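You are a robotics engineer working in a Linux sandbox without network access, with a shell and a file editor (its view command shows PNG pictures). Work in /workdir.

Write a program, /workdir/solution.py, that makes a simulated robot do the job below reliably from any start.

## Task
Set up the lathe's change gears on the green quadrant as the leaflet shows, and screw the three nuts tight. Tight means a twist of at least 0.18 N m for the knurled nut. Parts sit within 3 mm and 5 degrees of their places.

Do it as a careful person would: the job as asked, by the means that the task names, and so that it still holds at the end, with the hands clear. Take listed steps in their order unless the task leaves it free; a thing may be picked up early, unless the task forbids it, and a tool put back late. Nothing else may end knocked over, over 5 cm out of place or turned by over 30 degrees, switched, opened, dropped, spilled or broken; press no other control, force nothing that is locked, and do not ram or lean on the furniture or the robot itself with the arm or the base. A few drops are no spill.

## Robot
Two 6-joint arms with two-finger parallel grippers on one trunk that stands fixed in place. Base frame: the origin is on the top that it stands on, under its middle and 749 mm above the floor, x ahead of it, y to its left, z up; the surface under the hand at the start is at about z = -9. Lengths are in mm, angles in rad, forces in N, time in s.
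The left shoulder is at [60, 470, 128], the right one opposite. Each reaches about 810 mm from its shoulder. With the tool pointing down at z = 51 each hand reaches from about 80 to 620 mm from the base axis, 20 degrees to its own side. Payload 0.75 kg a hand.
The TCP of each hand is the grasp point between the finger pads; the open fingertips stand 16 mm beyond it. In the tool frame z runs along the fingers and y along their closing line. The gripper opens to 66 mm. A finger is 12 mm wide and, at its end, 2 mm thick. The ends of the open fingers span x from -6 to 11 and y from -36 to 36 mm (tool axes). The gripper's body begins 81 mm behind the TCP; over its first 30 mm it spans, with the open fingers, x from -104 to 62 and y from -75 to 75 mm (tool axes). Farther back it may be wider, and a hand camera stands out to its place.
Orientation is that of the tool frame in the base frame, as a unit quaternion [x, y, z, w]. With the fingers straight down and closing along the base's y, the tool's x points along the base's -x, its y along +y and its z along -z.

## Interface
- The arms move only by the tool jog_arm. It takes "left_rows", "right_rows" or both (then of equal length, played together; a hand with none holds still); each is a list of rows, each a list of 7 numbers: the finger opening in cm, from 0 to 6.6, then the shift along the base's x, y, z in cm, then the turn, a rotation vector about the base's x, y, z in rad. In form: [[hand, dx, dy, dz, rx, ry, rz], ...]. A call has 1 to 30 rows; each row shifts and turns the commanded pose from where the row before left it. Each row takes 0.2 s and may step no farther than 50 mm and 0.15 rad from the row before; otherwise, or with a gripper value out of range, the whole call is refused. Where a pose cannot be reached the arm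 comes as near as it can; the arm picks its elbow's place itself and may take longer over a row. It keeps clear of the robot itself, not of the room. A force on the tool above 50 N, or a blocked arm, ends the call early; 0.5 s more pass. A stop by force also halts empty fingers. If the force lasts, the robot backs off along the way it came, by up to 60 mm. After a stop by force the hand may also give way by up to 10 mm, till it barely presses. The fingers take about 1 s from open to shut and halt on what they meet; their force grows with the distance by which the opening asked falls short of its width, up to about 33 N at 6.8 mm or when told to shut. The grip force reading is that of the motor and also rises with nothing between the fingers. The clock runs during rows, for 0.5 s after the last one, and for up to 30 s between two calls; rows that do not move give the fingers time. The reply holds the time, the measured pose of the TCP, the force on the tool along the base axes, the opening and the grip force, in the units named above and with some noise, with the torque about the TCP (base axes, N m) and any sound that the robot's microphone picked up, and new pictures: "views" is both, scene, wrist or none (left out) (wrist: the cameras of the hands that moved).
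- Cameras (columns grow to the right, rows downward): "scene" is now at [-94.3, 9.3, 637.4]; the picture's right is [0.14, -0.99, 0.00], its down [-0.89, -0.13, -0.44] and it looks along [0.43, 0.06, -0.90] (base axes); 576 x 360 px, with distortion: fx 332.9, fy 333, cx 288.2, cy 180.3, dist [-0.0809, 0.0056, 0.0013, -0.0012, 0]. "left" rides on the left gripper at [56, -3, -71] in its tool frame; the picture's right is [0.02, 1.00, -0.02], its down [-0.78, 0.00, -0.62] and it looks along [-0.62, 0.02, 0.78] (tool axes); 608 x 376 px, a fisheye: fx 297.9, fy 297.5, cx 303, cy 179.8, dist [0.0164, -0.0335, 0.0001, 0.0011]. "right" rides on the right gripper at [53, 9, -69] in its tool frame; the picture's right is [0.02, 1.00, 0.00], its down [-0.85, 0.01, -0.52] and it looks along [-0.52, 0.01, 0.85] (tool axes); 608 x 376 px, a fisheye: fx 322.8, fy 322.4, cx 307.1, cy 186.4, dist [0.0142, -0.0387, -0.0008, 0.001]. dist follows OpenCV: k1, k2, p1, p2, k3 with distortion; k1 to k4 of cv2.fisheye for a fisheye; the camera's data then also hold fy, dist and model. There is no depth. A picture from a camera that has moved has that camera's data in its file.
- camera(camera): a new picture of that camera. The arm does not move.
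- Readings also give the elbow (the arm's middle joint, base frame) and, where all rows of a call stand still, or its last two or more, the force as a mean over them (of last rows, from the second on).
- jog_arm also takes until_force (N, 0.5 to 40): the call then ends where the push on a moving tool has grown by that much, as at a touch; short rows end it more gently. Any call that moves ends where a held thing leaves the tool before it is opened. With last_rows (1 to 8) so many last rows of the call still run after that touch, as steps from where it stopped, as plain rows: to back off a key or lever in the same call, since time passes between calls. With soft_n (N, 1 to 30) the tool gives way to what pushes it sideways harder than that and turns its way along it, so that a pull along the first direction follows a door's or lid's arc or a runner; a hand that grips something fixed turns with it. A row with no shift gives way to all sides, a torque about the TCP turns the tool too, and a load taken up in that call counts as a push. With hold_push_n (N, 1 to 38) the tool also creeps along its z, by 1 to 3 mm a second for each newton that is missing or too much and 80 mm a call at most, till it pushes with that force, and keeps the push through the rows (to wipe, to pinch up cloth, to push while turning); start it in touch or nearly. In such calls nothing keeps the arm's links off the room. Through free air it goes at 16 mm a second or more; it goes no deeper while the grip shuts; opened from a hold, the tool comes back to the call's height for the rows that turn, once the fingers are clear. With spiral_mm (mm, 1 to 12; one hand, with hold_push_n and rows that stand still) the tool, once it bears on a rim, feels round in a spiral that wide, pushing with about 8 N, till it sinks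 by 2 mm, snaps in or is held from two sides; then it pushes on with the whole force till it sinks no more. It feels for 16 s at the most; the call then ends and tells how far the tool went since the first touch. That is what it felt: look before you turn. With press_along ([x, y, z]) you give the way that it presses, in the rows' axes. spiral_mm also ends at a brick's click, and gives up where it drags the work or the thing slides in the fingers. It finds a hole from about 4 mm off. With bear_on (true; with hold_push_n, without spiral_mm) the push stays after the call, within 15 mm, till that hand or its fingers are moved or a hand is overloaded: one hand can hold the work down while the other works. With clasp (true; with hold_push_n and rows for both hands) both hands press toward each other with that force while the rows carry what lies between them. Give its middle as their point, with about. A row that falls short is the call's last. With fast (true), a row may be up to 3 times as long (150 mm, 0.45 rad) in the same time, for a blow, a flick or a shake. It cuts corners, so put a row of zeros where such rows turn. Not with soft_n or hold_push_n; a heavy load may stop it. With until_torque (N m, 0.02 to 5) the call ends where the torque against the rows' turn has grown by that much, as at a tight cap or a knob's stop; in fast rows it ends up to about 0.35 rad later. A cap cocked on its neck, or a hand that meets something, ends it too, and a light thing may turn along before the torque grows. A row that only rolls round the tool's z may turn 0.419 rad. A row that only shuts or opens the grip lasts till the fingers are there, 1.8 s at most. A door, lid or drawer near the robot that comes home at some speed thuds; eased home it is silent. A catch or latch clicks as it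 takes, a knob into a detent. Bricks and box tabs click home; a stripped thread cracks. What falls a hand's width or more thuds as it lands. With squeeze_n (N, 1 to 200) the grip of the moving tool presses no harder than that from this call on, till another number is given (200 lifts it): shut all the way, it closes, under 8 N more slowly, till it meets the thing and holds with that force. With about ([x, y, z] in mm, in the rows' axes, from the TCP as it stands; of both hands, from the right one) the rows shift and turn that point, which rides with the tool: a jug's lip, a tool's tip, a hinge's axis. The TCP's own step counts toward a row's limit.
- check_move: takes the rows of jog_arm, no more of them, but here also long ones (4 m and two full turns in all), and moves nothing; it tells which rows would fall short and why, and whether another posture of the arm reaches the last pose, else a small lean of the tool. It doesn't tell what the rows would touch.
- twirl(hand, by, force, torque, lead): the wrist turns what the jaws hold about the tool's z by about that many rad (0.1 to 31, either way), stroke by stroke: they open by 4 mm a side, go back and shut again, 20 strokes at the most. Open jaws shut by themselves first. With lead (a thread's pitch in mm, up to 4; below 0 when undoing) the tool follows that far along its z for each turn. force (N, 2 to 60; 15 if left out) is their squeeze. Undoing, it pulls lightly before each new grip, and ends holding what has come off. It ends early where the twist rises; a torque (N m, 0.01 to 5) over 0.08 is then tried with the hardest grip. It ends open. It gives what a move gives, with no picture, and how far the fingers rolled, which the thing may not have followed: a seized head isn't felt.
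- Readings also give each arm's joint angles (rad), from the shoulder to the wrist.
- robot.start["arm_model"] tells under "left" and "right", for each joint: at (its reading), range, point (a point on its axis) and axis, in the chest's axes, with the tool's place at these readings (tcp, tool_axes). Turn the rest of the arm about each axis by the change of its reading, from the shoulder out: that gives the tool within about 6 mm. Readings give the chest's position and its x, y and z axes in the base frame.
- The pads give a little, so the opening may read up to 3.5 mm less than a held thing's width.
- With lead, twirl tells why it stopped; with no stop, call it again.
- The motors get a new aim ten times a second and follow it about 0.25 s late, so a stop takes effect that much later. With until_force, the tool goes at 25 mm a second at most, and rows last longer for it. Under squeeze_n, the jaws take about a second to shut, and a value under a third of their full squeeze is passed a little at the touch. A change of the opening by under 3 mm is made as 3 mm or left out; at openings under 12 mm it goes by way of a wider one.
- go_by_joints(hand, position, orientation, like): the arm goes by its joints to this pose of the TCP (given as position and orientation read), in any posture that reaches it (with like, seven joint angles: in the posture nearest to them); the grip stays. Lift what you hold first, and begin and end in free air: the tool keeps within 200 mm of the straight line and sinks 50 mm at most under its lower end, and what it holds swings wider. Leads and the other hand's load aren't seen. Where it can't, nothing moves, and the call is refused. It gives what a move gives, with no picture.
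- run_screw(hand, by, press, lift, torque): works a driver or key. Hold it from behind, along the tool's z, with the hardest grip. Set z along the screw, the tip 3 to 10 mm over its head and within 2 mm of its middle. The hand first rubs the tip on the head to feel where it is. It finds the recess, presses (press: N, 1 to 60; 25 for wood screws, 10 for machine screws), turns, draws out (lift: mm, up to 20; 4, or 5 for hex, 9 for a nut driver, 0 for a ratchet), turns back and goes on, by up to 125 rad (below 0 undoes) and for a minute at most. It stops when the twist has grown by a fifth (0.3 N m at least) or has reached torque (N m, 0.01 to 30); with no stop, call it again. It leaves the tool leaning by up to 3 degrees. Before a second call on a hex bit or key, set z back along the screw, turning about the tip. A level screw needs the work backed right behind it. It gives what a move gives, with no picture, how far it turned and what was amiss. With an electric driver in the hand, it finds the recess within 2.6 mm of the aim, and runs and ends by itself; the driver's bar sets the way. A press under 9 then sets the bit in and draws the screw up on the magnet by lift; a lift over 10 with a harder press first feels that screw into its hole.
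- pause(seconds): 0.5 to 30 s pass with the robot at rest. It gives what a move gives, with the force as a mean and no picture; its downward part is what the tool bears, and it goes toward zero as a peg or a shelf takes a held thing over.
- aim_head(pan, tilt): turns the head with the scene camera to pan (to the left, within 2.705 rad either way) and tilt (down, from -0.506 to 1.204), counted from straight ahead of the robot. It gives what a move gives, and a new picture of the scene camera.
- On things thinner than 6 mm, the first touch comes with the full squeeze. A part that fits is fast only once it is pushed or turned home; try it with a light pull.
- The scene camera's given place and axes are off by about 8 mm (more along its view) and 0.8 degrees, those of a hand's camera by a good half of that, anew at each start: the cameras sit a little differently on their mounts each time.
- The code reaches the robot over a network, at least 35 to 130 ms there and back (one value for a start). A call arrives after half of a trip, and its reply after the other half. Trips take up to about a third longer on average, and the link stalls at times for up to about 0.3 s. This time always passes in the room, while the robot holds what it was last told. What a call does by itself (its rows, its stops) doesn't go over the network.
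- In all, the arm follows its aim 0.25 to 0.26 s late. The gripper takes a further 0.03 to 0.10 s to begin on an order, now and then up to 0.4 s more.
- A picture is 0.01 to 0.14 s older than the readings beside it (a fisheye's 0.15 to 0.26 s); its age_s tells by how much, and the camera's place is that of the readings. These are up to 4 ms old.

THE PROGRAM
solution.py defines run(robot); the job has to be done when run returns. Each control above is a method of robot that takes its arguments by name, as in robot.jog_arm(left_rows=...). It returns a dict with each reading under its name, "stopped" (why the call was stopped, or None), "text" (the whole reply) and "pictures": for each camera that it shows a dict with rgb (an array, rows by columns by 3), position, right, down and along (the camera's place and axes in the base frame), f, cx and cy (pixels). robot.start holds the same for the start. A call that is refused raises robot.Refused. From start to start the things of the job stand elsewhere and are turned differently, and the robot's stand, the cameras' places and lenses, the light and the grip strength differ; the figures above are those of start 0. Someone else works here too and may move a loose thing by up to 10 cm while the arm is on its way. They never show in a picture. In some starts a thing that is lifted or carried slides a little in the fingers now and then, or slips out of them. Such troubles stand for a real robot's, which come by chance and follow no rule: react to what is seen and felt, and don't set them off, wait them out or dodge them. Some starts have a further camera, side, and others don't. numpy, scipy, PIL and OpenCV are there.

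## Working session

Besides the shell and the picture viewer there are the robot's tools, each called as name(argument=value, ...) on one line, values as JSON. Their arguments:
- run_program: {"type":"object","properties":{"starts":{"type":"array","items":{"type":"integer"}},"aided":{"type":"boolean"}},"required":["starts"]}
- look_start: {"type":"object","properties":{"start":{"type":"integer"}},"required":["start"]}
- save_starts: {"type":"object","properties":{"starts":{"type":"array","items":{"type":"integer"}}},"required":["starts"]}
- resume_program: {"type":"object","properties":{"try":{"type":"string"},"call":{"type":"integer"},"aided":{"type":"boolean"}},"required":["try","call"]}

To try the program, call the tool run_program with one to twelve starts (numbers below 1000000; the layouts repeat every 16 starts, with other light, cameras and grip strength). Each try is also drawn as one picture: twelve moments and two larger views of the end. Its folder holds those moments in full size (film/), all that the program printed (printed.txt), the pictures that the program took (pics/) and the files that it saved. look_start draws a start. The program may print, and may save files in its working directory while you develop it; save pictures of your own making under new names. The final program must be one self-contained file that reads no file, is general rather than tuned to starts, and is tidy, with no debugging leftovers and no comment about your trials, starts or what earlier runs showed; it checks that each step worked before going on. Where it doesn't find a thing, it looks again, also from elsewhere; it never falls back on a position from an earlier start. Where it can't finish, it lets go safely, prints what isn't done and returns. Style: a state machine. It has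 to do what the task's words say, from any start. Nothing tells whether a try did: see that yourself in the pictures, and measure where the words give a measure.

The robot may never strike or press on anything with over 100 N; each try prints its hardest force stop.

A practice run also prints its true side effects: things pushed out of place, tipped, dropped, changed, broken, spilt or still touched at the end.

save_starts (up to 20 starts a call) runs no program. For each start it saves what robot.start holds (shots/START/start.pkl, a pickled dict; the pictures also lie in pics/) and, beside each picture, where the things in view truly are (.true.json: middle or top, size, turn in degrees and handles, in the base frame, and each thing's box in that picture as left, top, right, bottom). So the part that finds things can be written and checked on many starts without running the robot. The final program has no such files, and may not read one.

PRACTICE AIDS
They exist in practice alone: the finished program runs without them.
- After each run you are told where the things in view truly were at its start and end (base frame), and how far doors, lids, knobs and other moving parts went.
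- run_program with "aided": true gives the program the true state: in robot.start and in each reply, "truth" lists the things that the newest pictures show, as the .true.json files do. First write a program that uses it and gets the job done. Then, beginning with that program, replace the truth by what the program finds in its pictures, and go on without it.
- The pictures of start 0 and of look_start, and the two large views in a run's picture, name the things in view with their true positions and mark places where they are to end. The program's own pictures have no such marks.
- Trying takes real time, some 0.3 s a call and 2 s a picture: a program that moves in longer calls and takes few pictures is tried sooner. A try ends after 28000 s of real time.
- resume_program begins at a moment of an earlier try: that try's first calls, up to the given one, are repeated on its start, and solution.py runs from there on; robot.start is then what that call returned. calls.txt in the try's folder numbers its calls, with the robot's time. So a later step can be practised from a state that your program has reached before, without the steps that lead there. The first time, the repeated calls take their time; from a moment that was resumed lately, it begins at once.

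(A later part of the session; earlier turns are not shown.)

View /workdir/view/scenes0.png

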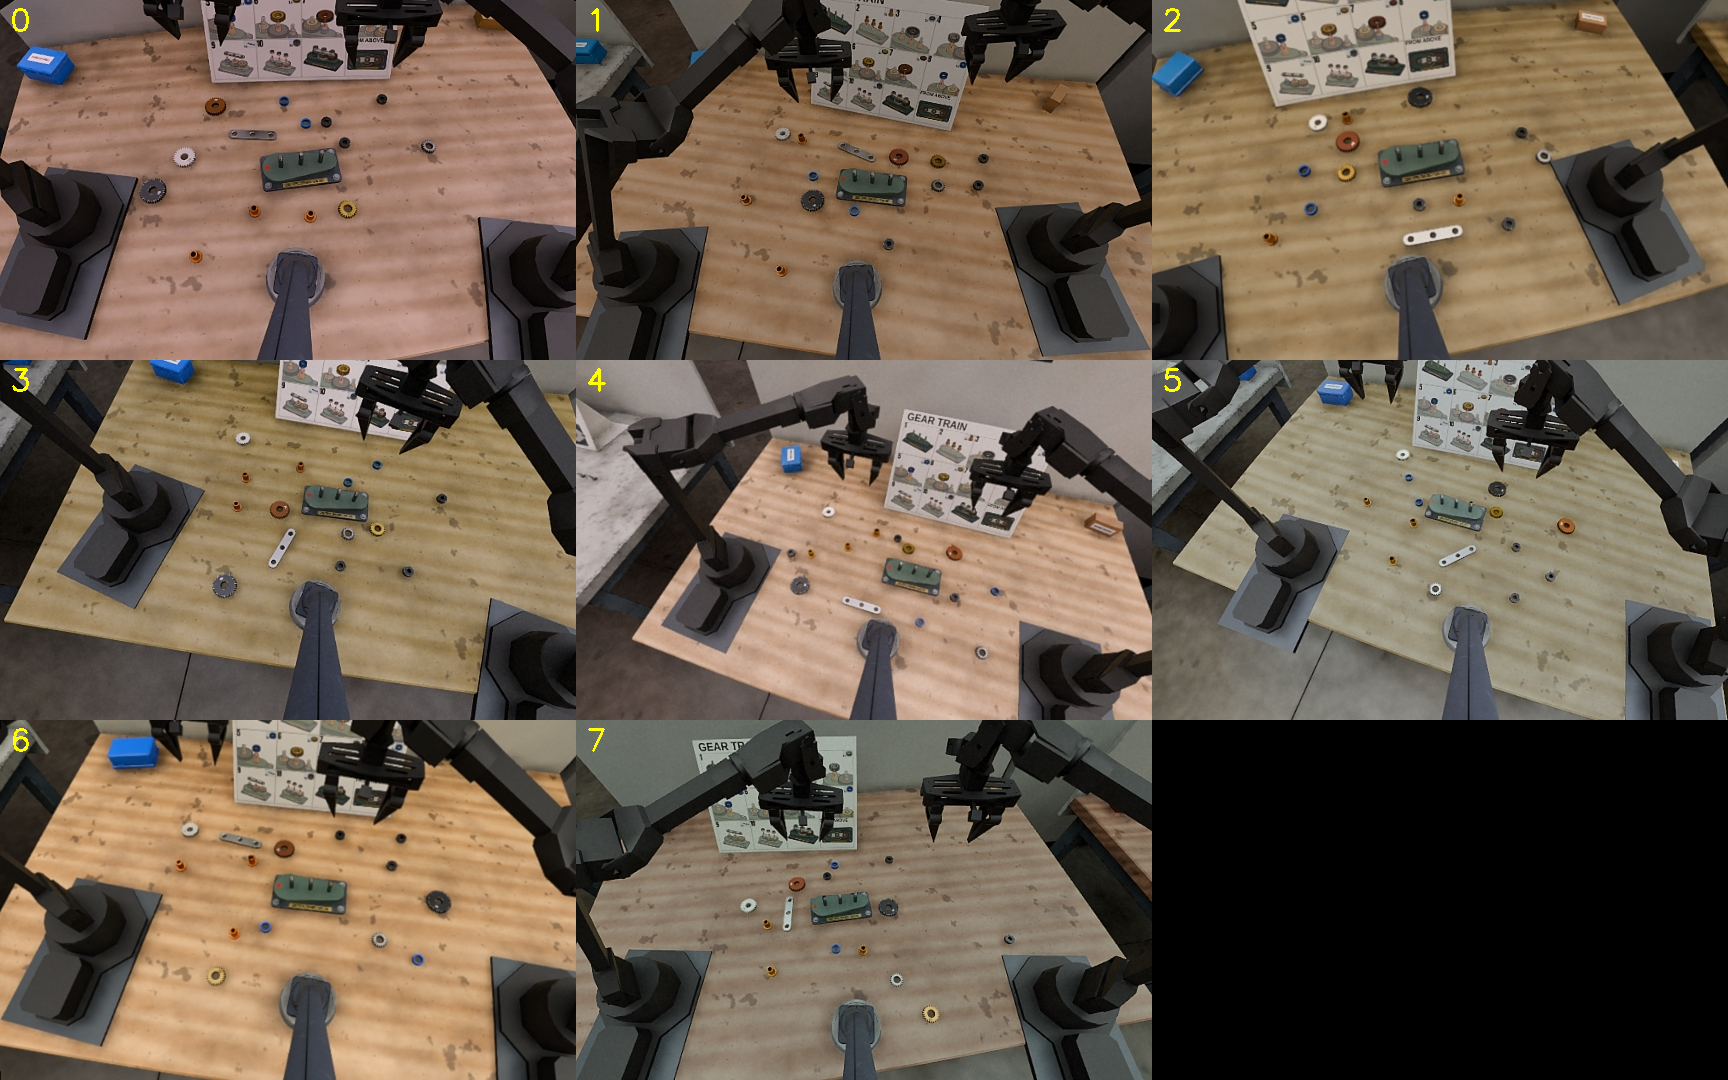

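View /workdir/view/scenes1.png

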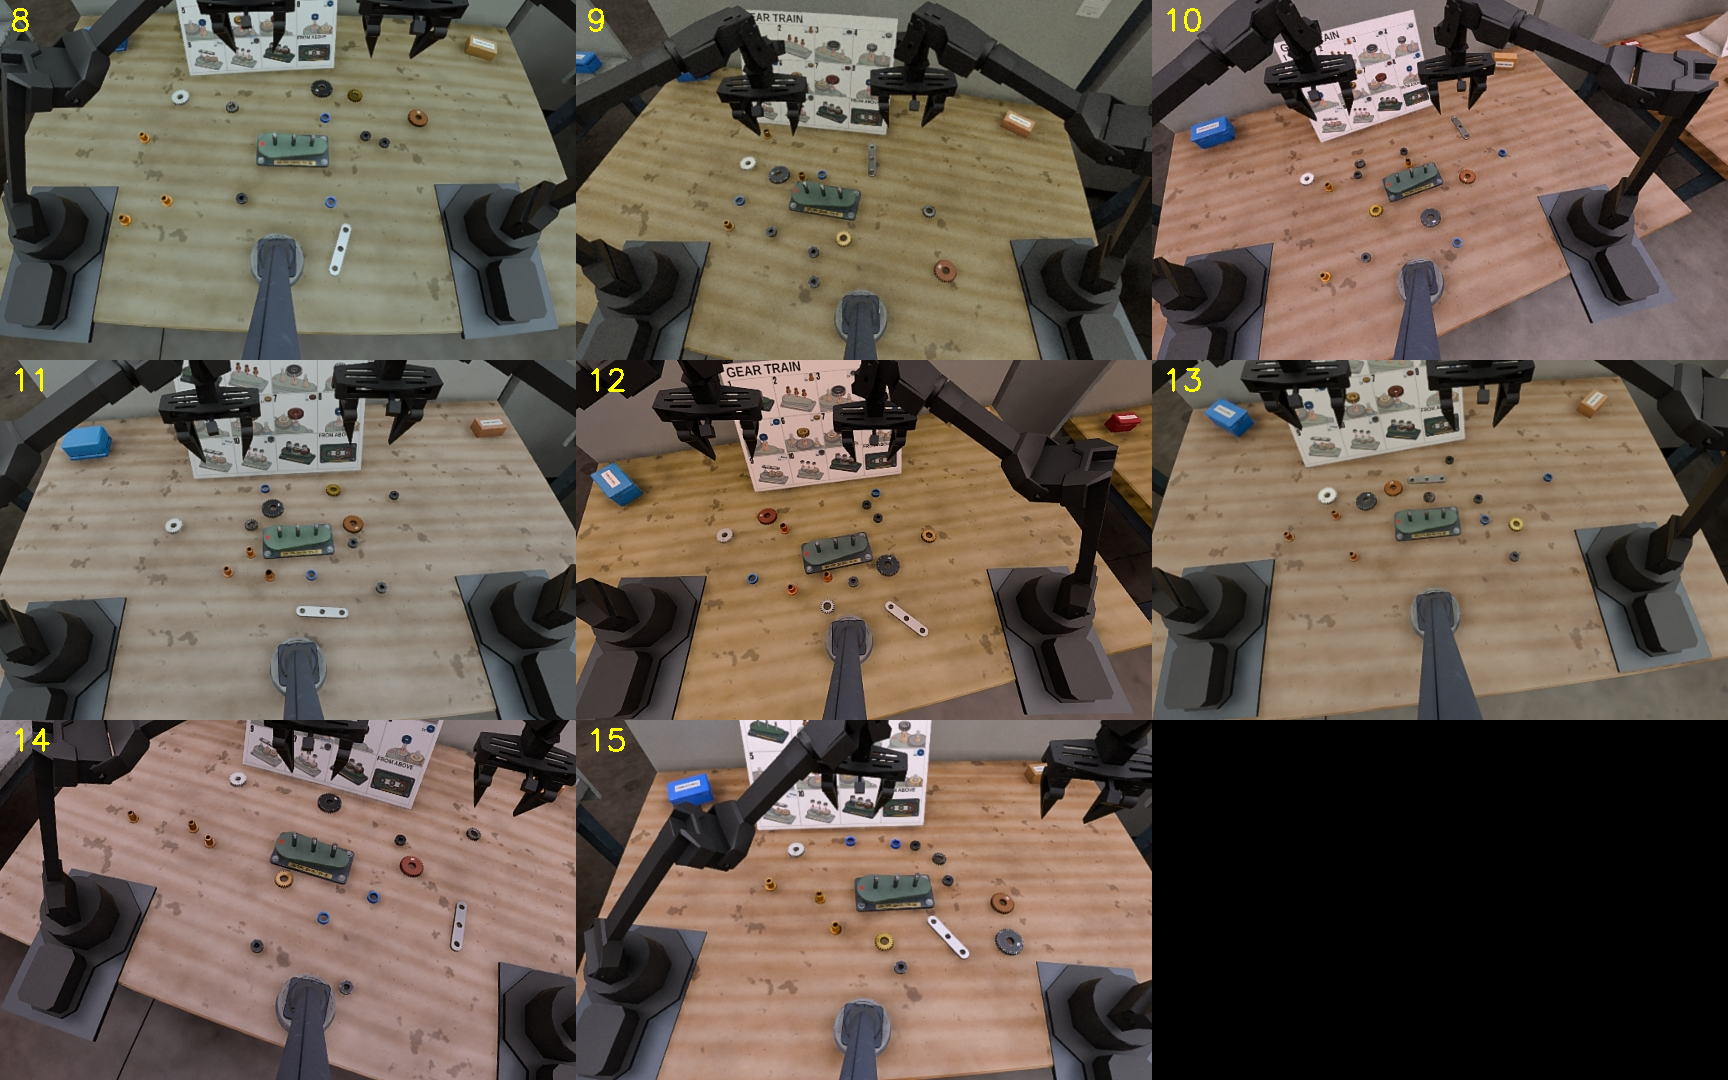

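```bash
cd /workdir; python3 -c "
import pickle,cv2,numpy as np
ims=[]
for s,c in [(0,'left'),(1,'right'),(3,'left'),(4,'right'),(7,'left'),(8,'left'),(9,'left'),(12,'left'),(13,'left')]:
    d=pickle.load(open(f'shots/{s}/start.pkl','rb'))
    im=d['pictures'][c]['rgb'][::-1,::-1,::-1].copy()
    cv2.putText(im,str(s),(10,30),0,1,(0,255,255),2)
    ims.append(im)
cv2.imwrite(f'view/a.png',np.vstack([np.hstack(ims[i*3:i*3+3]) for i in range(3)]))
"
python3 -c "
import json,glob
import collections
A=collections.defaultdict(list)
for s in range(16):
    T={}
    for f in glob.glob(f'/workdir/shots/{s}/pics/*.true.json'):
        for t in json.load(open(f))['things']:
            T[(t['name'],tuple(t['centre']))]=t
    for k in sorted(T):
        t=T[k]; A[t['name']].append((s,*[int(x) for x in t['centre'][:2]],int(t['size'][0]),int(t['size'][2]),t['tilt']))
for k,v in A.items(): print(k,v)
"
```

```text
brass change gear [(0, 153, -89, 38, 10, 0), (1, 314, -243, 41, 11, 0), (3, 231, -77, 37, 10, 0), (4, 292, -16, 38, 10, 0), (5, 326, -7, 37, 9, 0), (7, 29, -165, 37, 10, 0), (8, 417, -204, 39, 10, 0), (9, 178, 40, 40, 10, 0), (10, 209, 91, 38, 10, 0), (11, 429, -119, 38, 10, 0), (12, 269, -224, 41, 11, 0), (13, 197, -220, 37, 9, 0), (14, 248, 99, 40, 10, 0), (15, 182, -31, 42, 11, 0)]
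fibre change gear [(0, 374, 235, 50, 10, 0), (1, 337, -137, 54, 11, 0), (3, 189, 162, 49, 10, 0), (4, 321, -157, 50, 10, 0), (5, 334, -200, 48, 9, 0), (7, 375, 173, 49, 10, 0), (8, 348, -359, 51, 10, 0), (9, 98, -191, 52, 10, 0), (10, 268, -183, 49, 10, 0), (11, 320, -154, 50, 10, 0), (12, 345, 226, 54, 11, 0), (13, 334, 76, 48, 9, 0), (14, 346, -167, 52, 10, 0), (15, 305, -304, 55, 11, 0)]
gear bush [(0, 19, 196, 24, 24, 0), (0, 125, 98, 24, 24, 0), (0, 128, -15, 24, 24, 0), (1, 47, 171, 25, 26, 0), (1, 232, 274, 25, 26, 0), (1, 417, 135, 25, 26, 0), (3, 155, 263, 23, 24, 0), (3, 240, 280, 23, 24, 0), (3, 324, 160, 23, 24, 0), (4, 180, 264, 24, 24, 0), (4, 237, 165, 24, 24, 0), (4, 315, 95, 24, 24, 0), (5, 114, 216, 22, 23, 0), (5, 231, 200, 22, 23, 0), (5, 262, 350, 22, 23, 0), (7, 119, 202, 23, 24, 0), (7, 175, -16, 23, 24, 0), (7, 242, 234, 23, 24, 0), (8, 88, 328, 24, 25, 0), (8, 132, 242, 24, 25, 0), (8, 292, 321, 24, 25, 0), (9, 210, 324, 24, 25, 0), (9, 352, 156, 24, 25, 0), (9, 506, 278, 24, 25, 0), (10, 56, 224, 23, 24, 0), (10, 305, 219, 23, 24, 0), (10, 347, -17, 23, 24, 0), (11, 197, 50, 23, 24, 0), (11, 213, 143, 23, 24, 0), (11, 258, 93, 23, 24, 0), (12, 126, 139, 25, 26, 0), (12, 157, 52, 25, 26, 0), (12, 301, 173, 25, 26, 0), (13, 155, 177, 23, 23, 0), (13, 222, 333, 23, 23, 0), (13, 269, 222, 23, 23, 0), (14, 303, 286, 25, 25, 0), (14, 331, 494, 25, 25, 0), (14, 335, 339, 25, 25, 0), (15, 203, 77, 26, 27, 0), (15, 276, 124, 26, 27, 0), (15, 299, 247, 26, 27, 0)]
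iron change gear [(0, 143, 320, 56, 10, 0), (1, 220, 102, 60, 11, 0), (3, -33, 201, 55, 10, 0), (4, 76, 255, 56, 10, 0), (5, 407, 4, 53, 9, 0), (7, 300, -86, 54, 10, 0), (8, 440, -119, 56, 10, 0), (9, 362, 221, 58, 10, 0), (10, 161, -52, 55, 10, 0), (11, 381, 39, 56, 10, 0), (12, 185, -104, 60, 11, 0), (13, 303, 146, 54, 9, 0), (14, 479, 41, 58, 10, 0), (15, 207, -307, 61, 11, 0)]
knurled nut [(0, 308, -74, 25, 14, 0), (0, 358, -30, 25, 14, 0), (0, 442, -158, 25, 14, 0), (1, 91, -80, 26, 15, 0), (1, 231, -332, 26, 15, 0), (1, 312, -369, 26, 15, 0), (3, 108, -23, 24, 13, 0), (3, 154, -171, 24, 13, 0), (3, 374, -207, 24, 13, 0), (4, 163, 325, 25, 14, 0), (4, 176, -174, 25, 14, 0), (4, 316, 24, 25, 14, 0), (5, 100, -93, 23, 13, 0), (5, 176, -171, 23, 13, 0), (5, 232, -76, 23, 13, 0), (7, 208, -390, 24, 13, 0), (7, 401, 88, 24, 13, 0), (7, 467, -97, 24, 13, 0), (8, 136, 76, 25, 14, 0), (8, 273, -258, 25, 14, 0), (8, 292, -215, 25, 14, 0), (9, 75, 102, 25, 14, 0), (9, 143, 108, 25, 14, 0), (9, 194, 214, 25, 14, 0), (10, 84, 124, 24, 14, 0), (10, 332, 136, 24, 14, 0), (10, 392, -9, 24, 14, 0), (11, 151, -190, 24, 14, 0), (11, 266, -145, 24, 14, 0), (11, 398, -272, 24, 14, 0), (12, 141, -13, 26, 15, 0), (12, 328, -88, 26, 15, 0), (12, 375, -59, 26, 15, 0), (13, 113, -198, 23, 13, 0), (13, 277, -138, 23, 13, 0), (13, 407, -80, 23, 13, 0), (14, 51, -67, 26, 14, 0), (14, 90, 116, 26, 14, 0), (14, 407, -136, 26, 14, 0), (15, 127, -68, 27, 15, 0), (15, 353, -176, 27, 15, 0), (15, 453, -96, 27, 15, 0)]
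leaflet [(0, 580, 56, 445, 281, 0), (1, 583, -127, 436, 276, 0), (3, 596, 95, 434, 274, 0), (4, 529, -113, 429, 271, 0), (5, 608, 90, 421, 266, 0), (7, 601, 221, 433, 273, 0), (8, 591, 43, 391, 247, 0), (9, 634, 125, 435, 274, 0), (10, 625, 78, 406, 256, 0), (11, 596, 22, 447, 283, 0), (12, 568, 65, 452, 286, 0), (13, 555, 100, 446, 282, 0), (14, 635, 54, 443, 280, 0), (15, 602, 117, 447, 282, 0)]
nylon change gear [(0, 229, 272, 48, 10, 0), (1, 441, 192, 45, 10, 0), (3, 353, 342, 42, 10, 0), (4, 347, 274, 44, 10, 0), (5, 459, 313, 42, 10, 0), (7, 300, 297, 44, 9, 0), (8, 414, 249, 47, 10, 0), (9, 400, 315, 45, 10, 0), (10, 347, 284, 42, 10, 0), (11, 345, 280, 42, 9, 0), (12, 285, 336, 45, 10, 0), (13, 328, 246, 48, 10, 0), (14, 502, 280, 44, 10, 0), (15, 412, 208, 44, 10, 0)]
spacer collar [(0, 351, 17, 24, 10, 0), (0, 409, 75, 24, 10, 0), (1, 183, -4, 25, 11, 0), (1, 292, 101, 25, 11, 0), (3, 330, 29, 23, 10, 0), (3, 413, -27, 23, 10, 0), (4, 80, -95, 24, 10, 0), (4, 232, -288, 24, 10, 0), (5, 301, 208, 22, 9, 0), (5, 379, 265, 22, 9, 0), (7, 179, 51, 23, 10, 0), (7, 445, 68, 23, 10, 0), (8, 127, -118, 24, 10, 0), (8, 347, -121, 24, 10, 0), (9, 280, 312, 24, 10, 0), (9, 361, 104, 24, 10, 0), (10, 80, -106, 23, 10, 0), (10, 332, -312, 23, 10, 0), (11, 193, -42, 23, 10, 0), (11, 446, 57, 23, 10, 0), (12, 157, 241, 25, 11, 0), (12, 421, -88, 25, 11, 0), (13, 218, -146, 23, 9, 0), (13, 326, -336, 23, 9, 0), (14, 180, 1, 25, 10, 0), (14, 250, -93, 25, 10, 0), (15, 453, 72, 26, 11, 0), (15, 456, -46, 26, 11, 0)]
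steel change gear [(0, 325, -265, 33, 10, 0), (1, 239, -228, 35, 11, 0), (3, 192, -15, 32, 10, 0), (4, 51, -264, 32, 10, 0), (5, 73, 93, 31, 9, 0), (7, 103, -94, 31, 10, 0), (8, 381, 112, 33, 10, 0), (9, 248, -172, 34, 10, 0), (10, 375, 128, 32, 10, 0), (11, 335, 92, 32, 10, 0), (12, 81, 51, 35, 11, 0), (13, 297, -14, 31, 9, 0), (14, 473, -310, 34, 10, 0), (15, 420, -158, 36, 11, 0)]
tie bar [(0, 305, 134, 111, 8, 0), (1, 363, -21, 119, 8, 0), (3, 99, 117, 108, 8, 0), (4, 77, 68, 110, 8, 0), (5, 171, 63, 105, 7, 0), (7, 279, 184, 107, 8, 0), (8, 25, -130, 111, 8, 0), (9, 413, -33, 114, 8, 0), (10, 462, -208, 109, 8, 0), (11, 108, -57, 109, 8, 0), (12, 47, -136, 119, 8, 0), (13, 353, -13, 105, 8, 0), (14, 228, -276, 115, 8, 0), (15, 207, -170, 121, 9, 0)]
```

View /workdir/view/a.png

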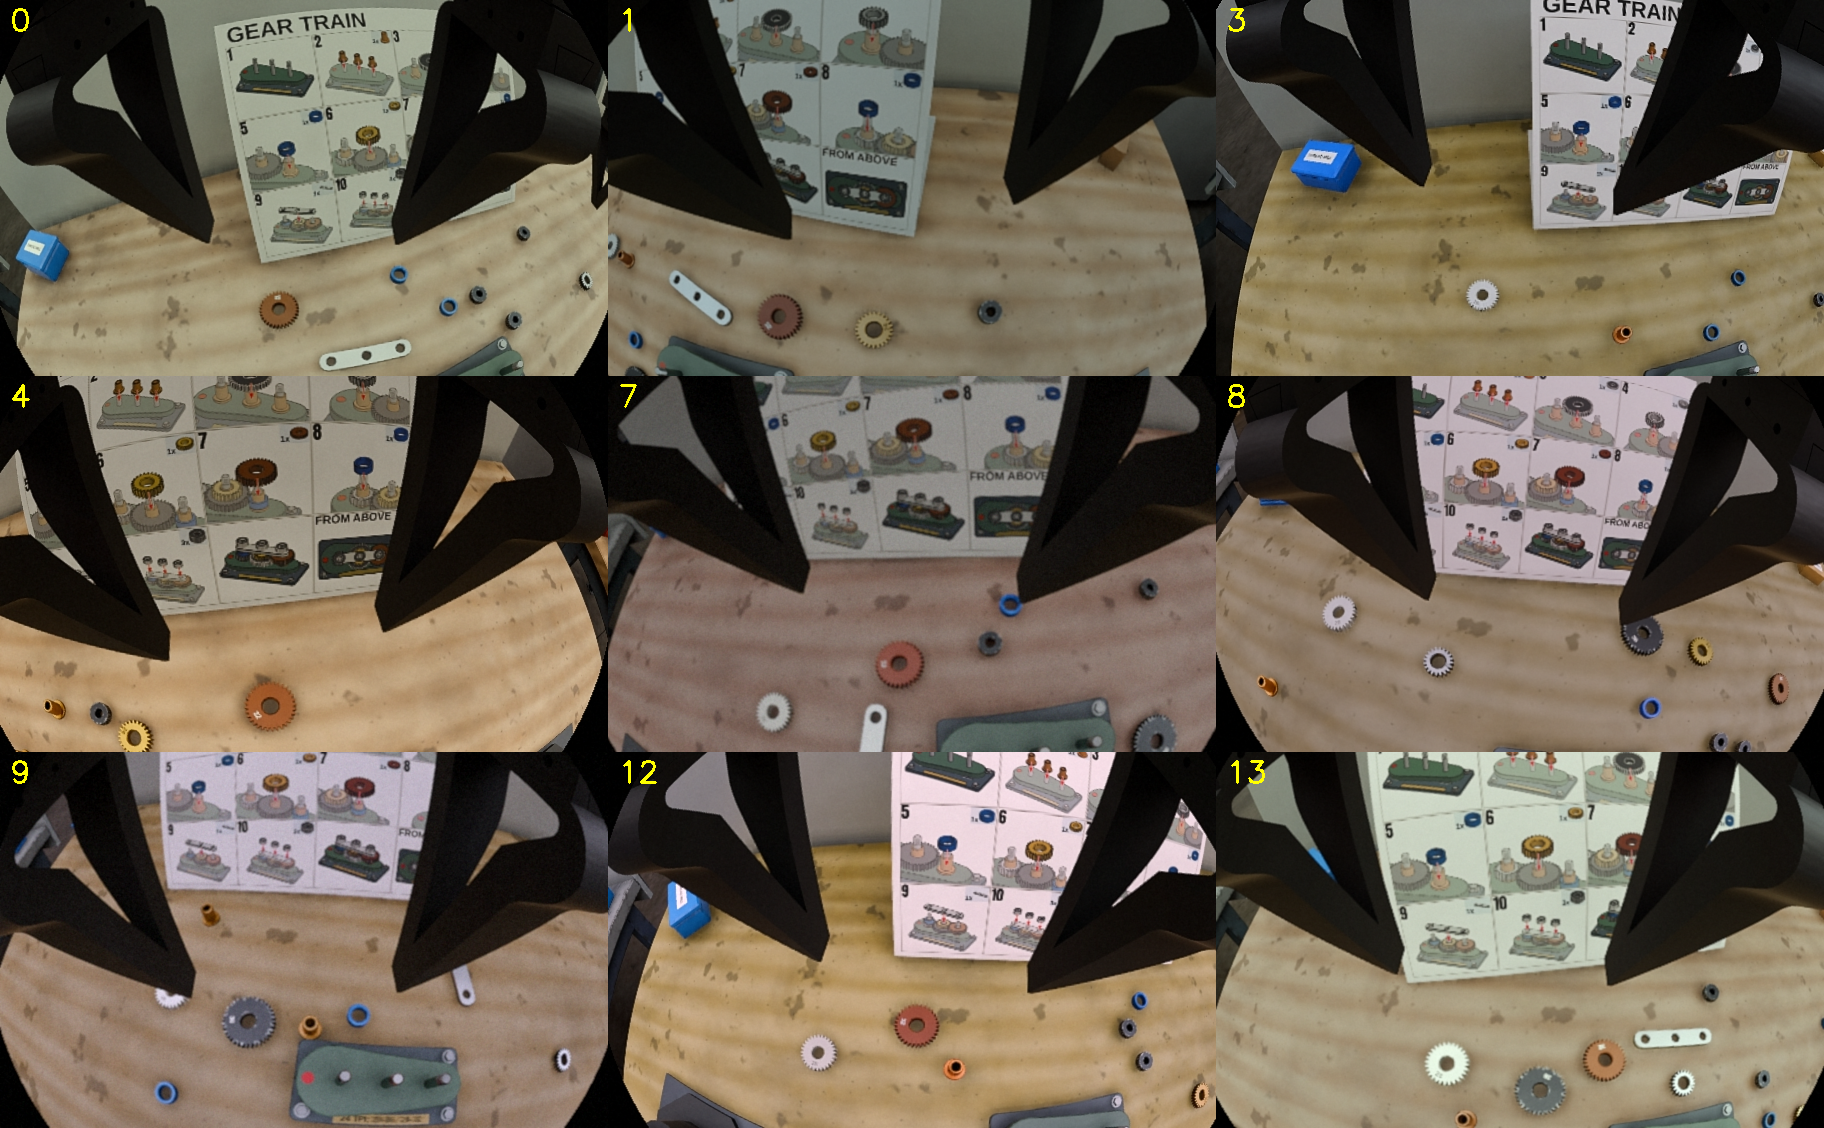

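```bash
cd /workdir; cat > solution.py <<'EOF'
import numpy as np, pickle, os, sys
from scipy.spatial.transform import Rotation as Ro
DOWN=np.diag([-1.,1,-1])
def run(robot):
    print(os.getcwd(), os.listdir('.'), sys.version)
    st={'r':robot.start}
    log=[robot.start]
    cmd={h:[np.array(robot.start[h+'_position']),Ro.from_quat(robot.start[h+'_orientation']).as_matrix()] for h in('left','right')}
    def go(h,p,R,w=6.6,views=None):
        p=np.array(p,float)
        d=p-cmd[h][0]; rv=Ro.from_matrix(R@cmd[h][1].T).as_rotvec()
        n=int(max(1,np.ceil(np.linalg.norm(d)/35),np.ceil(np.linalg.norm(rv)/0.12)))
        rows=[[w,*(d/n/10),*(rv/n)]]*n+[[w,0,0,0,0,0,0]]*2
        kw={h+'_rows':[list(map(float,r)) for r in rows]}
        if views: kw['views']=views
        r=robot.jog_arm(**kw); cmd[h]=[p,R]; log.append(r)
        print(h,p,r[h+'_position'],np.round(Ro.from_matrix(Ro.from_quat(r[h+'_orientation']).as_matrix()@R.T).as_rotvec(),3),r[h+'_force'],r['stopped'],r[h+'_joint angles'])
        return r
    Ry=lambda a:Ro.from_rotvec([0,a,0]).as_matrix()
    Rz=lambda a:Ro.from_rotvec([0,0,a]).as_matrix()
    r=go('right',[300,-350,250],DOWN)
    print(r['text'])
    R=Rz(.157)@Ry(-0.55)@DOWN
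    for y,z,x in [(150,240,500),(-50,240,530),(-55,160,485),(145,160,455),(140,90,420),(-60,90,450)]:
        go('left',[x,y,z],R,views='wrist')
    go('left',[350,30,150],DOWN)
    r=go('left',[250,30,120],DOWN,views='wrist')
    print(r['text']); print(r.get('truth'))
    go('left',[230,30,80],DOWN,views='wrist')
    go('left',[230,30,80],DOWN,w=2.5,views='wrist')
    go('left',[230,30,80],DOWN,w=0,views='wrist')
    go('left',[180,30,70],Ry(-.5)@DOWN,views='wrist')
    go('left',[125,98,50],DOWN,views='wrist')
    go('left',[143,320,40],DOWN,views='wrist')
    go('left',[374,235,40],DOWN,views='wrist')
    go('left',[305,134,40],DOWN,views='wrist')
    go('left',[350,0,40],DOWN,views='wrist')
    go('left',[300,350,250],DOWN,views='scene')
    r=robot.aim_head(pan=0.1,tilt=0.7); log.append(r)
    print(r['text'])
    print(robot.check_move(left_rows=[[6.6,0,-70,-20,0,0,0]]))
    pickle.dump(log,open('log.pkl','wb'))
EOF
```

```text
(no output)
```

run_program(starts=[0], aided=true)

```text
start 0: the program ran to its end; ended at 39 s after 21 calls; force stops 0; side effects: none; picture: runs/003_start0/film.png
truly, at the start (base frame, mm): steel change gear middle [325.0, -265.0, -4.0], turned -83.0 degrees; iron change gear middle [143.0, 320.0, -4.0], turned -15.0 degrees; brass change gear middle [153.0, -89.0, -4.0], turned -74.0 degrees; fibre change gear middle [374.0, 235.0, -4.0], turned 95.0 degrees; gear bush middle [128.0, -15.0, 3.0], turned -51.0 degrees; gear bush middle [19.0, 196.0, 3.0], turned -174.0 degrees; gear bush middle [125.0, 98.0, 3.0], turned -96.0 degrees; spacer collar middle [409.0, 75.0, -4.0], turned -26.0 degrees; spacer collar middle [351.0, 17.0, -4.0], turned -72.0 degrees; tie bar middle [305.0, 134.0, -5.0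], turned 94.0 degrees; knurled nut middle [358.0, -30.0, -2.0], turned 124.0 degrees; knurled nut middle [442.0, -158.0, -2.0], turned -57.0 degrees; knurled nut middle [308.0, -74.0, -2.0], turned 43.0 degrees; nylon change gear middle [229.0, 272.0, -4.0], turned -26.0 degrees; leaflet middle [580.0, 56.0, 131.0], turned -81.0 degrees
truly, at the end (base frame, mm): steel change gear middle [325.0, -265.0, -4.0], turned -83.0 degrees; iron change gear middle [143.0, 320.0, -4.0], turned -15.0 degrees; brass change gear middle [153.0, -89.0, -4.0], turned -74.0 degrees; fibre change gear middle [374.0, 235.0, -4.0], turned 95.0 degrees; gear bush middle [128.0, -15.0, 3.0], turned -51.0 degrees; gear bush middle [125.0, 98.0, 3.0], turned -96.0 degrees; spacer collar middle [409.0, 75.0, -4.0], turned -26.0 degrees; spacer collar middle [351.0, 17.0, -4.0], turned -72.0 degrees; tie bar middle [305.0, 134.0, -5.0], turned 94.0 degrees; knurled nut middle [358.0, -30.0, -2.0], turned 124.0 degrees; knurled nut middle [442.0, -158.0, -2.0], turned -57.0 degrees; knurled nut middle [308.0, -74.0, -2.0], turned 43.0 degrees; nylon change gear middle [229.0, 272.0, -4.0], turned -26.0 degrees; leaflet middle [580.0, 56.0, 131.0], turned -81.0 degrees
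.0, 0.0], [0.0, 1.0, 0.0], [0.0, 0.0, 1.0]]
head pan, tilt: [0.101, 0.7]
{'stopped': None, 'text': 'left hand would fall short: row 1 (row 1: the arm is stretched; short by 304.0 mm and 0.0 rad; no clear posture reaches the last pose from here)', 'left hand would fall short': 'row 1 (row 1: the arm is stretched; short by 304.0 mm and 0.0 rad; no clear posture reaches the last pose from here)', 'truth': [{'name': 'steel change gear', 'centre': [325.0, -265.0, -4.0], 'size': [33.0, 33.0, 10.0], 'yaw': -83.0, 'tilt': 0, 'foot_top_z': [-9.0, 1.0]}, {'name': 'iron change gear', 'centre': [143.0, 320.0, -4.0], 'size': [56.0, 56.0, 10.0], 'yaw': -15.0, 'tilt': 0, 'foot_top_z': [-9.0, 1.0]}, {'name': 'brass change gear', 'centre': [153.0, -89.0, -4.0], 'size': [38.0, 38.0, 10.0], 'yaw': -74.0, 'tilt': 0, 'foot_top_z': [-9.0, 1.0]}, {'name': 'fibre change gear', 'centre': [374.0, 235.0, -4.0], 'size': [50.0, 50.0, 10.0], 'yaw': 95.0, 'tilt': 0, 'foot_top_z': [-9.0, 1.0]}, {'name': 'gear bush', 'centre': [128.0, -15.0, 3.0], 'size': [24.0, 24.0, 24.0], 'yaw': -51.0, 'tilt': 0, 'foot_top_z': [-9.0, 15.0]}, {'name': 'gear bush', 'centre': [19.0, 196.0, 3.0], 'size': [24.0, 24.0, 24.0], 'yaw': -174.0, 'tilt': 0, 'foot_top_z': [-9.0, 15.0]}, {'name': 'gear bush', 'centre': [125.0, 98.0, 3.0], 'size': [24.0, 24.0, 24.0], 'yaw': -96.0, 'tilt': 0, 'foot_top_z': [-9.0, 15.0]}, {'name': 'spacer collar', 'centre': [409.0, 75.0, -4.0], 'size': [24.0, 24.0, 10.0], 'yaw': -26.0, 'tilt': 0, 'foot_top_z': [-9.0, 1.0]}, {'name': 'spacer collar', 'centre': [351.0, 17.0, -4.0], 'size': [24.0, 24.0, 10.0], 'yaw': -72.0, 'tilt': 0, 'foot_top_z': [-9.0, 1.0]}, {'name': 'tie bar', 'centre': [305.0, 134.0, -5.0], 'size': [111.0, 22.0, 8.0], 'yaw': 94.0, 'tilt': 0, 'foot_top_z': [-9.0, -1.0]}, {'name': 'knurled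 nut', 'centre': [358.0, -30.0, -2.0], 'size': [25.0, 25.0, 14.0], 'yaw': 124.0, 'tilt': 0, 'foot_top_z': [-9.0, 5.0]}, {'name': 'knurled nut', 'centre': [442.0, -158.0, -2.0], 'size': [25.0, 25.0, 14.0], 'yaw': -57.0, 'tilt': 0, 'foot_top_z': [-9.0, 5.0]}, {'name': 'knurled nut', 'centre': [308.0, -74.0, -2.0], 'size': [25.0, 25.0, 14.0], 'yaw': 43.0, 'tilt': 0, 'foot_top_z': [-9.0, 5.0]}, {'name': 'nylon change gear', 'centre': [229.0, 272.0, -4.0], 'size': [48.0, 48.0, 10.0], 'yaw': -26.0, 'tilt': 0, 'foot_top_z': [-9.0, 1.0]}, {'name': 'leaflet', 'centre': [580.0, 56.0, 131.0], 'size': [445.0, 204.0, 281.0], 'yaw': -81.0, 'tilt': 0, 'foot_top_z': [-9.0, 272.0]}], 'pictures': {}}
```

```bash
cd /workdir/runs/003_start0; ls . pics film; cut -c1-400 printed.txt; cat calls.txt | cut -c1-200
```

```text
.:
calls.txt
film
film.png
log.pkl
pics
printed.txt
solution.py

film:
00_0s.png
01_6s.png
02_6s.png
03_12s.png
04_18s.png
05_25s.png
06_25s.png
07_31s.png
08_38s.png
09_39s.png
10_39s.png
11_39s.png

pics:
000_left.json
000_left.png
000_right.json
000_right.png
000_scene.json
000_scene.png
002_left.json
002_left.png
003_left.json
003_left.png
005_left.json
005_left.png
006_left.json
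006_left.png
007_left.json
007_left.png
009_left.json
009_left.png
011_left.json
011_left.png
013_left.json
013_left.png
014_left.json
014_left.png
015_left.json
015_left.png
016_left.json
016_left.png
018_left.json
018_left.png
019_left.json
019_left.png
020_left.json
020_left.png
022_left.json
022_left.png
023_left.json
023_left.png
024_scene.json
024_scene.png
025_scene.json
025_scene.png
/workdir/runs/003_start0 ['.link', 'solution.py', 'printed.txt', 'pics'] 3.13.15 (main, Aug  5 2026, 12:25:43) [GCC 15.3.0]
right [ 300. -350.  250.] [299.7, -351.0, 255.1] [ 0.006  0.    -0.008] [2.2, 1.3, 0.5] None [0.457, -0.302, 0.0, 1.796, 0.007, 1.644, 0.463]
clock: 2.6
left_position: [295.7, 194.1, 285.3]
left_orientation: [0.002, 1.0, 0.009, -0.007]
left_force: [-0.9, 1.1, -1.5]
left_mean force: [-0.96, 0.66, -0.93]
left_ft_torque: [-0.03, -0.07, 0.0]
left_gripper_width: 65.9
left_finger_force: 0.1
left_joint angles: [0.864, 0.047, 0.0, 1.321, 0.0, 1.796, 0.859]
left_elbow: [108.0, 414.0, 425.1]
right_position: [299.7, -351.0, 255.1]
right_orientation: [0.004, 1.0, 0.003, 0.0]
right_force: [2.2, 1.3, 0.5]
right_mean force: [2.1, 1.29, 1.94]
right_ft_torque: [-0.06, -0.06, -0.06]
right_gripper_width: 65.9
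right_finger_force: 0.0
right_joint angles: [0.457, -0.302, 0.0, 1.796, 0.007, 1.644, 0.463]
right_elbow: [31.0, -483.9, 432.0]
right joints allow a turn about the tool's z of: [2.618, -3.491]
chest position: [-0.0, 0.2, 128.0]
chest axes: [[1.0, 0.0, 0.0], [0.0, 1.0, 0.0], [0.0, 0.0, 1.0]]
head pan, tilt: [0.141, 1.121]
left [500. 150. 240.] [496.1, 151.0, 234.5] [ 0.009  0.009 -0.015] [-3.8, 2.9, -1.6] None [0.787, 0.412, 0.0, 1.072, -0.445, 1.342, 0.956]
left [530. -50. 240.] [509.4, 72.9, 233.4] [ 0.001  0.002 -0.007] [-1.7, 2.2, -1.5] None [0.873, 0.874, 0.0, 0.253, -0.464, 1.693, 0.885]
left [485. -55. 160.] [462.7, 69.6, 143.2] [ 0.017  0.013 -0.008] [3.0, -5.4, 0.8] None [0.946, 0.595, 0.0, 1.072, -0.508, 1.264, 1.192]
left [455. 145. 160.] [434.8, 268.6, 153.7] [-0.001  0.005 -0.007] [2.0, -3.0, -0.3] None [0.672, 0.023, 0.0, 1.897, -0.506, 0.897, 1.075]
left [420. 140.  90.] [401.8, 265.9, 95.0] [-0.011 -0.01  -0.006] [0.2, -0.5, 1.7] None [0.744, 0.031, 0.0, 2.107, -0.651, 0.735, 1.332]
left [450. -60.  90.] [429.8, 68.8, 85.8] [ 0.004 -0.    -0.002] [-2.1, 4.1, -0.4] None [1.004, 0.564, 0.0, 1.326, -0.574, 1.087, 1.386]
left [350.  30. 150.] [329.6, 152.4, 144.0] [0.002 0.    0.   ] [1.7, -2.9, 0.1] None [0.867, 0.222, 0.0, 1.566, -0.002, 1.358, 0.867]
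left [250.  30. 120.] [231.2, 155.7, 119.4] [ 0.002 -0.002  0.   ] [1.3, -2.8, 0.3] None [1.073, 0.058, 0.0, 1.871, -0.002, 1.215, 1.073]
clock: 17.7
left_position: [231.2, 155.7, 119.4]
left_orientation: [0.0, 1.0, 0.001, 0.001]
left_force: [1.3, -2.8, 0.3]
left_mean force: [1.56, -2.85, -0.02]
left_ft_torque: [0.05, 0.06, -0.03]
left_gripper_width: 65.9
left_finger_force: 0.2
left_joint angles: [1.073, 0.058, 0.0, 1.871, -0.002, 1.215, 1.073]
left_elbow: [96.9, 402.9, 424.0]
right_position: [299.6, -351.0, 255.1]
right_orientation: [0.004, 1.0, 0.004, 0.0]
right_force: [2.0, 1.5, 1.6]
right_mean force: [1.79, 1.48, 1.2]
right_ft_torque: [0.0, -0.05, -0.01]
right_gripper_width: 65.9
right_finger_force: 0.1
right_joint angles: [0.456, -0.302, 0.0, 1.796, 0.007, 1.644, 0.463]
right_elbow: [31.0, -483.9, 432.0]
left joints allow a turn about the tool's z of: [4.014, -1.92]
chest position: [-0.0, 0.2, 128.0]
chest axes: [[1.0, 0.0, 0.0], [0.0, 1.0, 0.0], [0.0, 0.0, 1.0]]
head pan, tilt: [0.141, 1.121]
[{'name': 'steel change gear', 'centre': [325.0, -265.0, -4.0], 'size': [33.0, 33.0, 10.0], 'yaw': -83.0, 'tilt': 0, 'foot_top_z': [-9.0, 1.0]}, {'name': 'iron change gear', 'centre': [143.0, 320.0, -4.0], 'size': [56.0, 56.0, 10.0], 'yaw': -15.0, 'tilt': 0, 'foot_top_z': [-9.0, 1.0]}, {'name': 'brass change gear', 'centre': [153.0, -89.0, -4.0], 'size': [38.0, 38.0, 10.0], 'yaw': -74.0, 'tilt': 0
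left [230.  30.  80.] [211.6, 156.1, 84.0] [-0.016 -0.012  0.002] [0.0, 0.1, 0.8] None [1.122, 0.066, 0.0, 1.99, -0.003, 1.066, 1.126]
left [230.  30.  80.] [211.0, 157.4, 82.9] [-0.008 -0.008  0.004] [0.1, 0.7, 1.4] None [1.122, 0.07, 0.0, 1.99, -0.003, 1.073, 1.127]
left [230.  30.  80.] [210.9, 157.4, 82.7] [-0.006 -0.01   0.004] [0.8, 1.3, 0.0] None [1.126, 0.07, 0.0, 1.99, -0.009, 1.073, 1.133]
left [180.  30.  70.] [161.1, 156.0, 73.2] [-0.012 -0.012 -0.003] [0.0, -0.7, 1.8] None [1.56, 0.035, 0.0, 2.171, -0.614, 1.009, 1.913]
left [125.  98.  50.] [103.6, 224.1, 51.9] [-0.006 -0.012  0.   ] [-0.2, -3.3, -0.7] None [1.403, -0.164, 0.0, 2.388, -0.012, 0.911, 1.41]
left [143. 320.  40.] [112.2, 315.5, 50.9] [-0.014 -0.012  0.   ] [-0.2, -2.0, 0.1] None [1.251, -0.483, 0.0, 2.66, -0.007, 0.949, 1.255]
left [374. 235.  40.] [338.4, 233.2, 44.0] [-0.006 -0.002 -0.002] [-2.6, 1.3, 0.1] None [0.703, 0.192, 0.0, 1.972, 0.003, 0.976, 0.698]
left [305. 134.  40.] [271.2, 133.9, 43.2] [-0.002 -0.004 -0.004] [-0.9, 1.8, 0.2] None [1.011, 0.281, 0.0, 1.838, -0.002, 1.019, 1.007]
left [350.   0.  40.] [318.3, 0.7, 42.0] [ 0.004 -0.004 -0.002] [-2.0, 4.9, -0.2] None [1.07, 0.73, 0.0, 1.077, -0.003, 1.337, 1.066]
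left [300. 350. 250.] [271.2, 344.5, 254.5] [-0.008  0.004 -0.002] [0.3, -1.8, 0.1] None [0.529, -0.372, 0.0, 1.859, 0.007, 1.655, 0.529]
clock: 39.2
left_position: [271.2, 344.5, 254.5]
left_orientation: [0.001, 1.0, -0.004, -0.002]
left_force: [0.6, -0.6, -0.3]
left_ft_torque: [0.0, -0.08, 0.06]
left_gripper_width: 65.9
left_finger_force: 0.0
left_joint angles: [0.529, -0.372, 0.0, 1.859, 0.007, 1.655, 0.529]
left_elbow: [14.1, 497.1, 429.0]
right_position: [299.5, -351.0, 255.0]
right_orientation: [0.004, 1.0, 0.004, 0.0]
right_force: [2.2, 1.1, 1.0]
right_ft_torque: [0.01, -0.05, -0.03]
right_gripper_width: 65.9
right_finger_force: 0.1
right_joint angles: [0.456, -0.302, 0.0, 1.796, 0.007, 1.644, 0.463]
right_elbow: [31.0, -483.9, 432.0]
chest position: [-0.0, 0.2, 128.0]
chest axes: [[1.0, 0.0, 0.0], [0.0, 1.0, 0.0], [0.0, 0.0, 1.0]]
head pan, tilt: [0.101, 0.7]
{'stopped': None, 'text': 'left hand would fall short: row 1 (row 1: the arm is stretched; short by 304.0 mm and 0.0 rad; no clear posture reaches the last pose from here)', 'left hand would fall short': 'row 1 (row 1: the arm is stretched; short by 304.0 mm and 0.0 rad; no clear posture reaches the last pose from here)', 'truth': [{'name': 'steel change gear', 'centre': [325.0, -265.0, -4.0], 'si
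1 2.6 s jog_arm
2 5.0 s jog_arm
3 6.3 s jog_arm
4 8.0 s jog_arm
5 10.2 s jog_arm
6 11.9 s jog_arm
7 14.1 s jog_arm
8 16.1 s jog_arm
9 17.7 s jog_arm
10 19.1 s jog_arm
11 20.9 s jog_arm
12 22.5 s jog_arm
13 24.6 s jog_arm
14 26.6 s jog_arm
15 28.0 s jog_arm
16 30.6 s jog_arm
17 32.4 s jog_arm
18 34.4 s jog_arm
19 37.8 s jog_arm
20 39.2 s aim_head
21 39.3 s check_move
```

View /workdir/runs/003_start0/film.png

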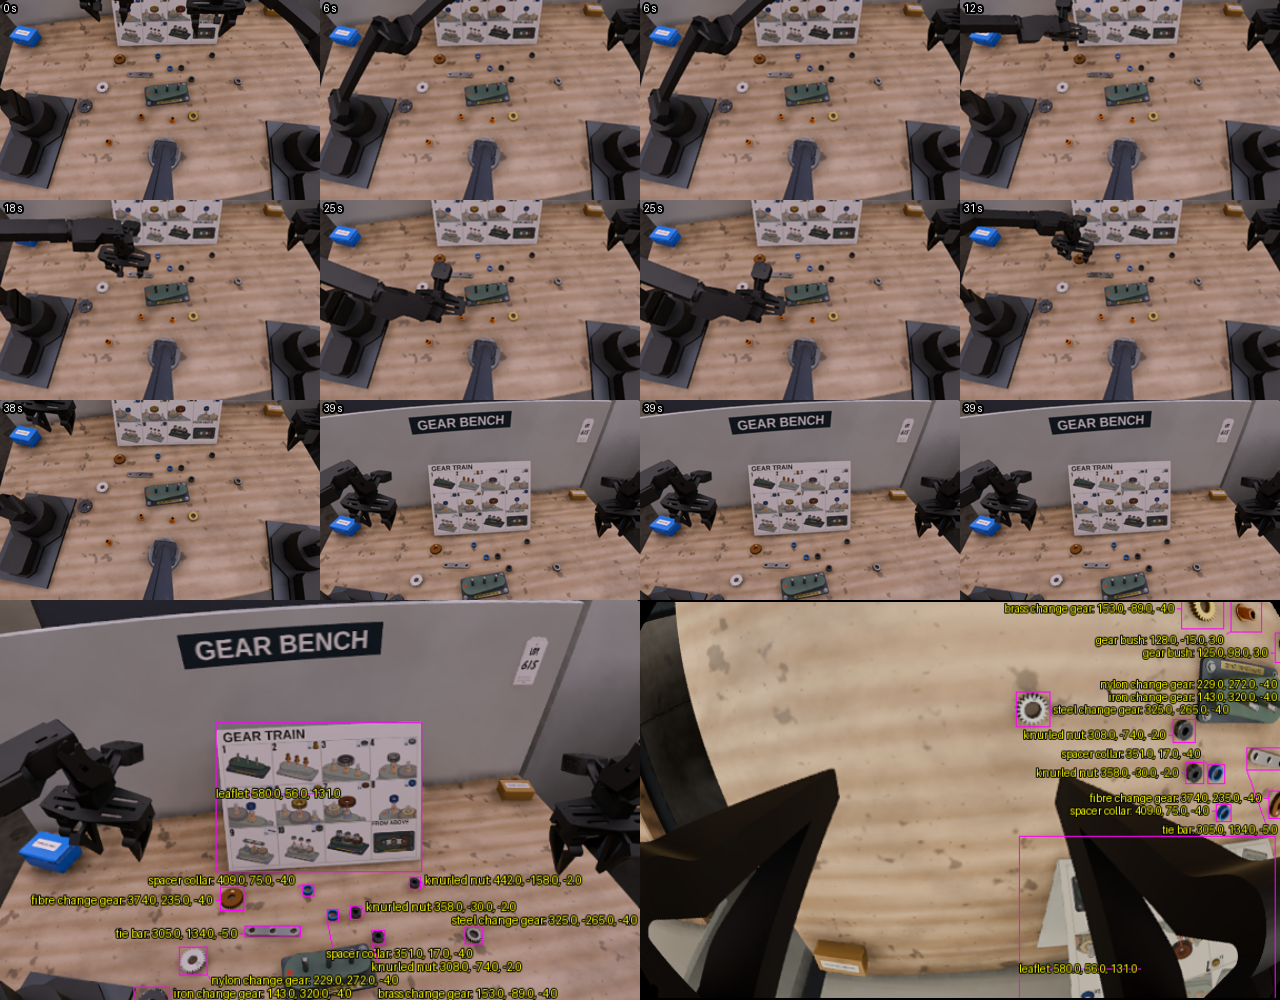

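```bash
cd /workdir; cat > mont.py <<'EOF'
import sys,cv2,numpy as np,os
def mont(files,out,cols=3,scale=1.0,flip=True,labels=None):
    ims=[]
    for i,f in enumerate(files):
        im=cv2.imread(f) if isinstance(f,str) else f
        if flip and isinstance(f,str) and ('left' in f or 'right' in f): im=im[::-1,::-1].copy()
        if scale!=1: im=cv2.resize(im,None,fx=scale,fy=scale,interpolation=cv2.INTER_CUBIC)
        im=np.ascontiguousarray(im)
        lab=labels[i] if labels else (os.path.basename(f) if isinstance(f,str) else '')
        cv2.putText(im,lab,(4,14),0,0.45,(0,255,255),1)
        ims.append(im)
    H=max(i.shape[0] for i in ims);W=max(i.shape[1] for i in ims)
    rows=(len(ims)+cols-1)//cols
    M=np.zeros((rows*H,cols*W,3),np.uint8)
    for k,im in enumerate(ims):
        M[k//cols*H:k//cols*H+im.shape[0],k%cols*W:k%cols*W+im.shape[1]]=im
    cv2.imwrite(out,M)
if __name__=='__main__':
    mont(sys.argv[4:],sys.argv[1],int(sys.argv[2]),float(sys.argv[3]))
EOF
cd runs/003_start0/pics; python3 /workdir/mont.py /workdir/view/a.png 2 1.5 002_left.png 003_left.png 005_left.png 009_left.png;  python3 /workdir/mont.py /workdir/view/b.png 3 1 013_left.png 014_left.png 015_left.png 016_left.png 018_left.png 019_left.png 020_left.png 022_left.png 023_left.png
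```

```text
(no output)
```

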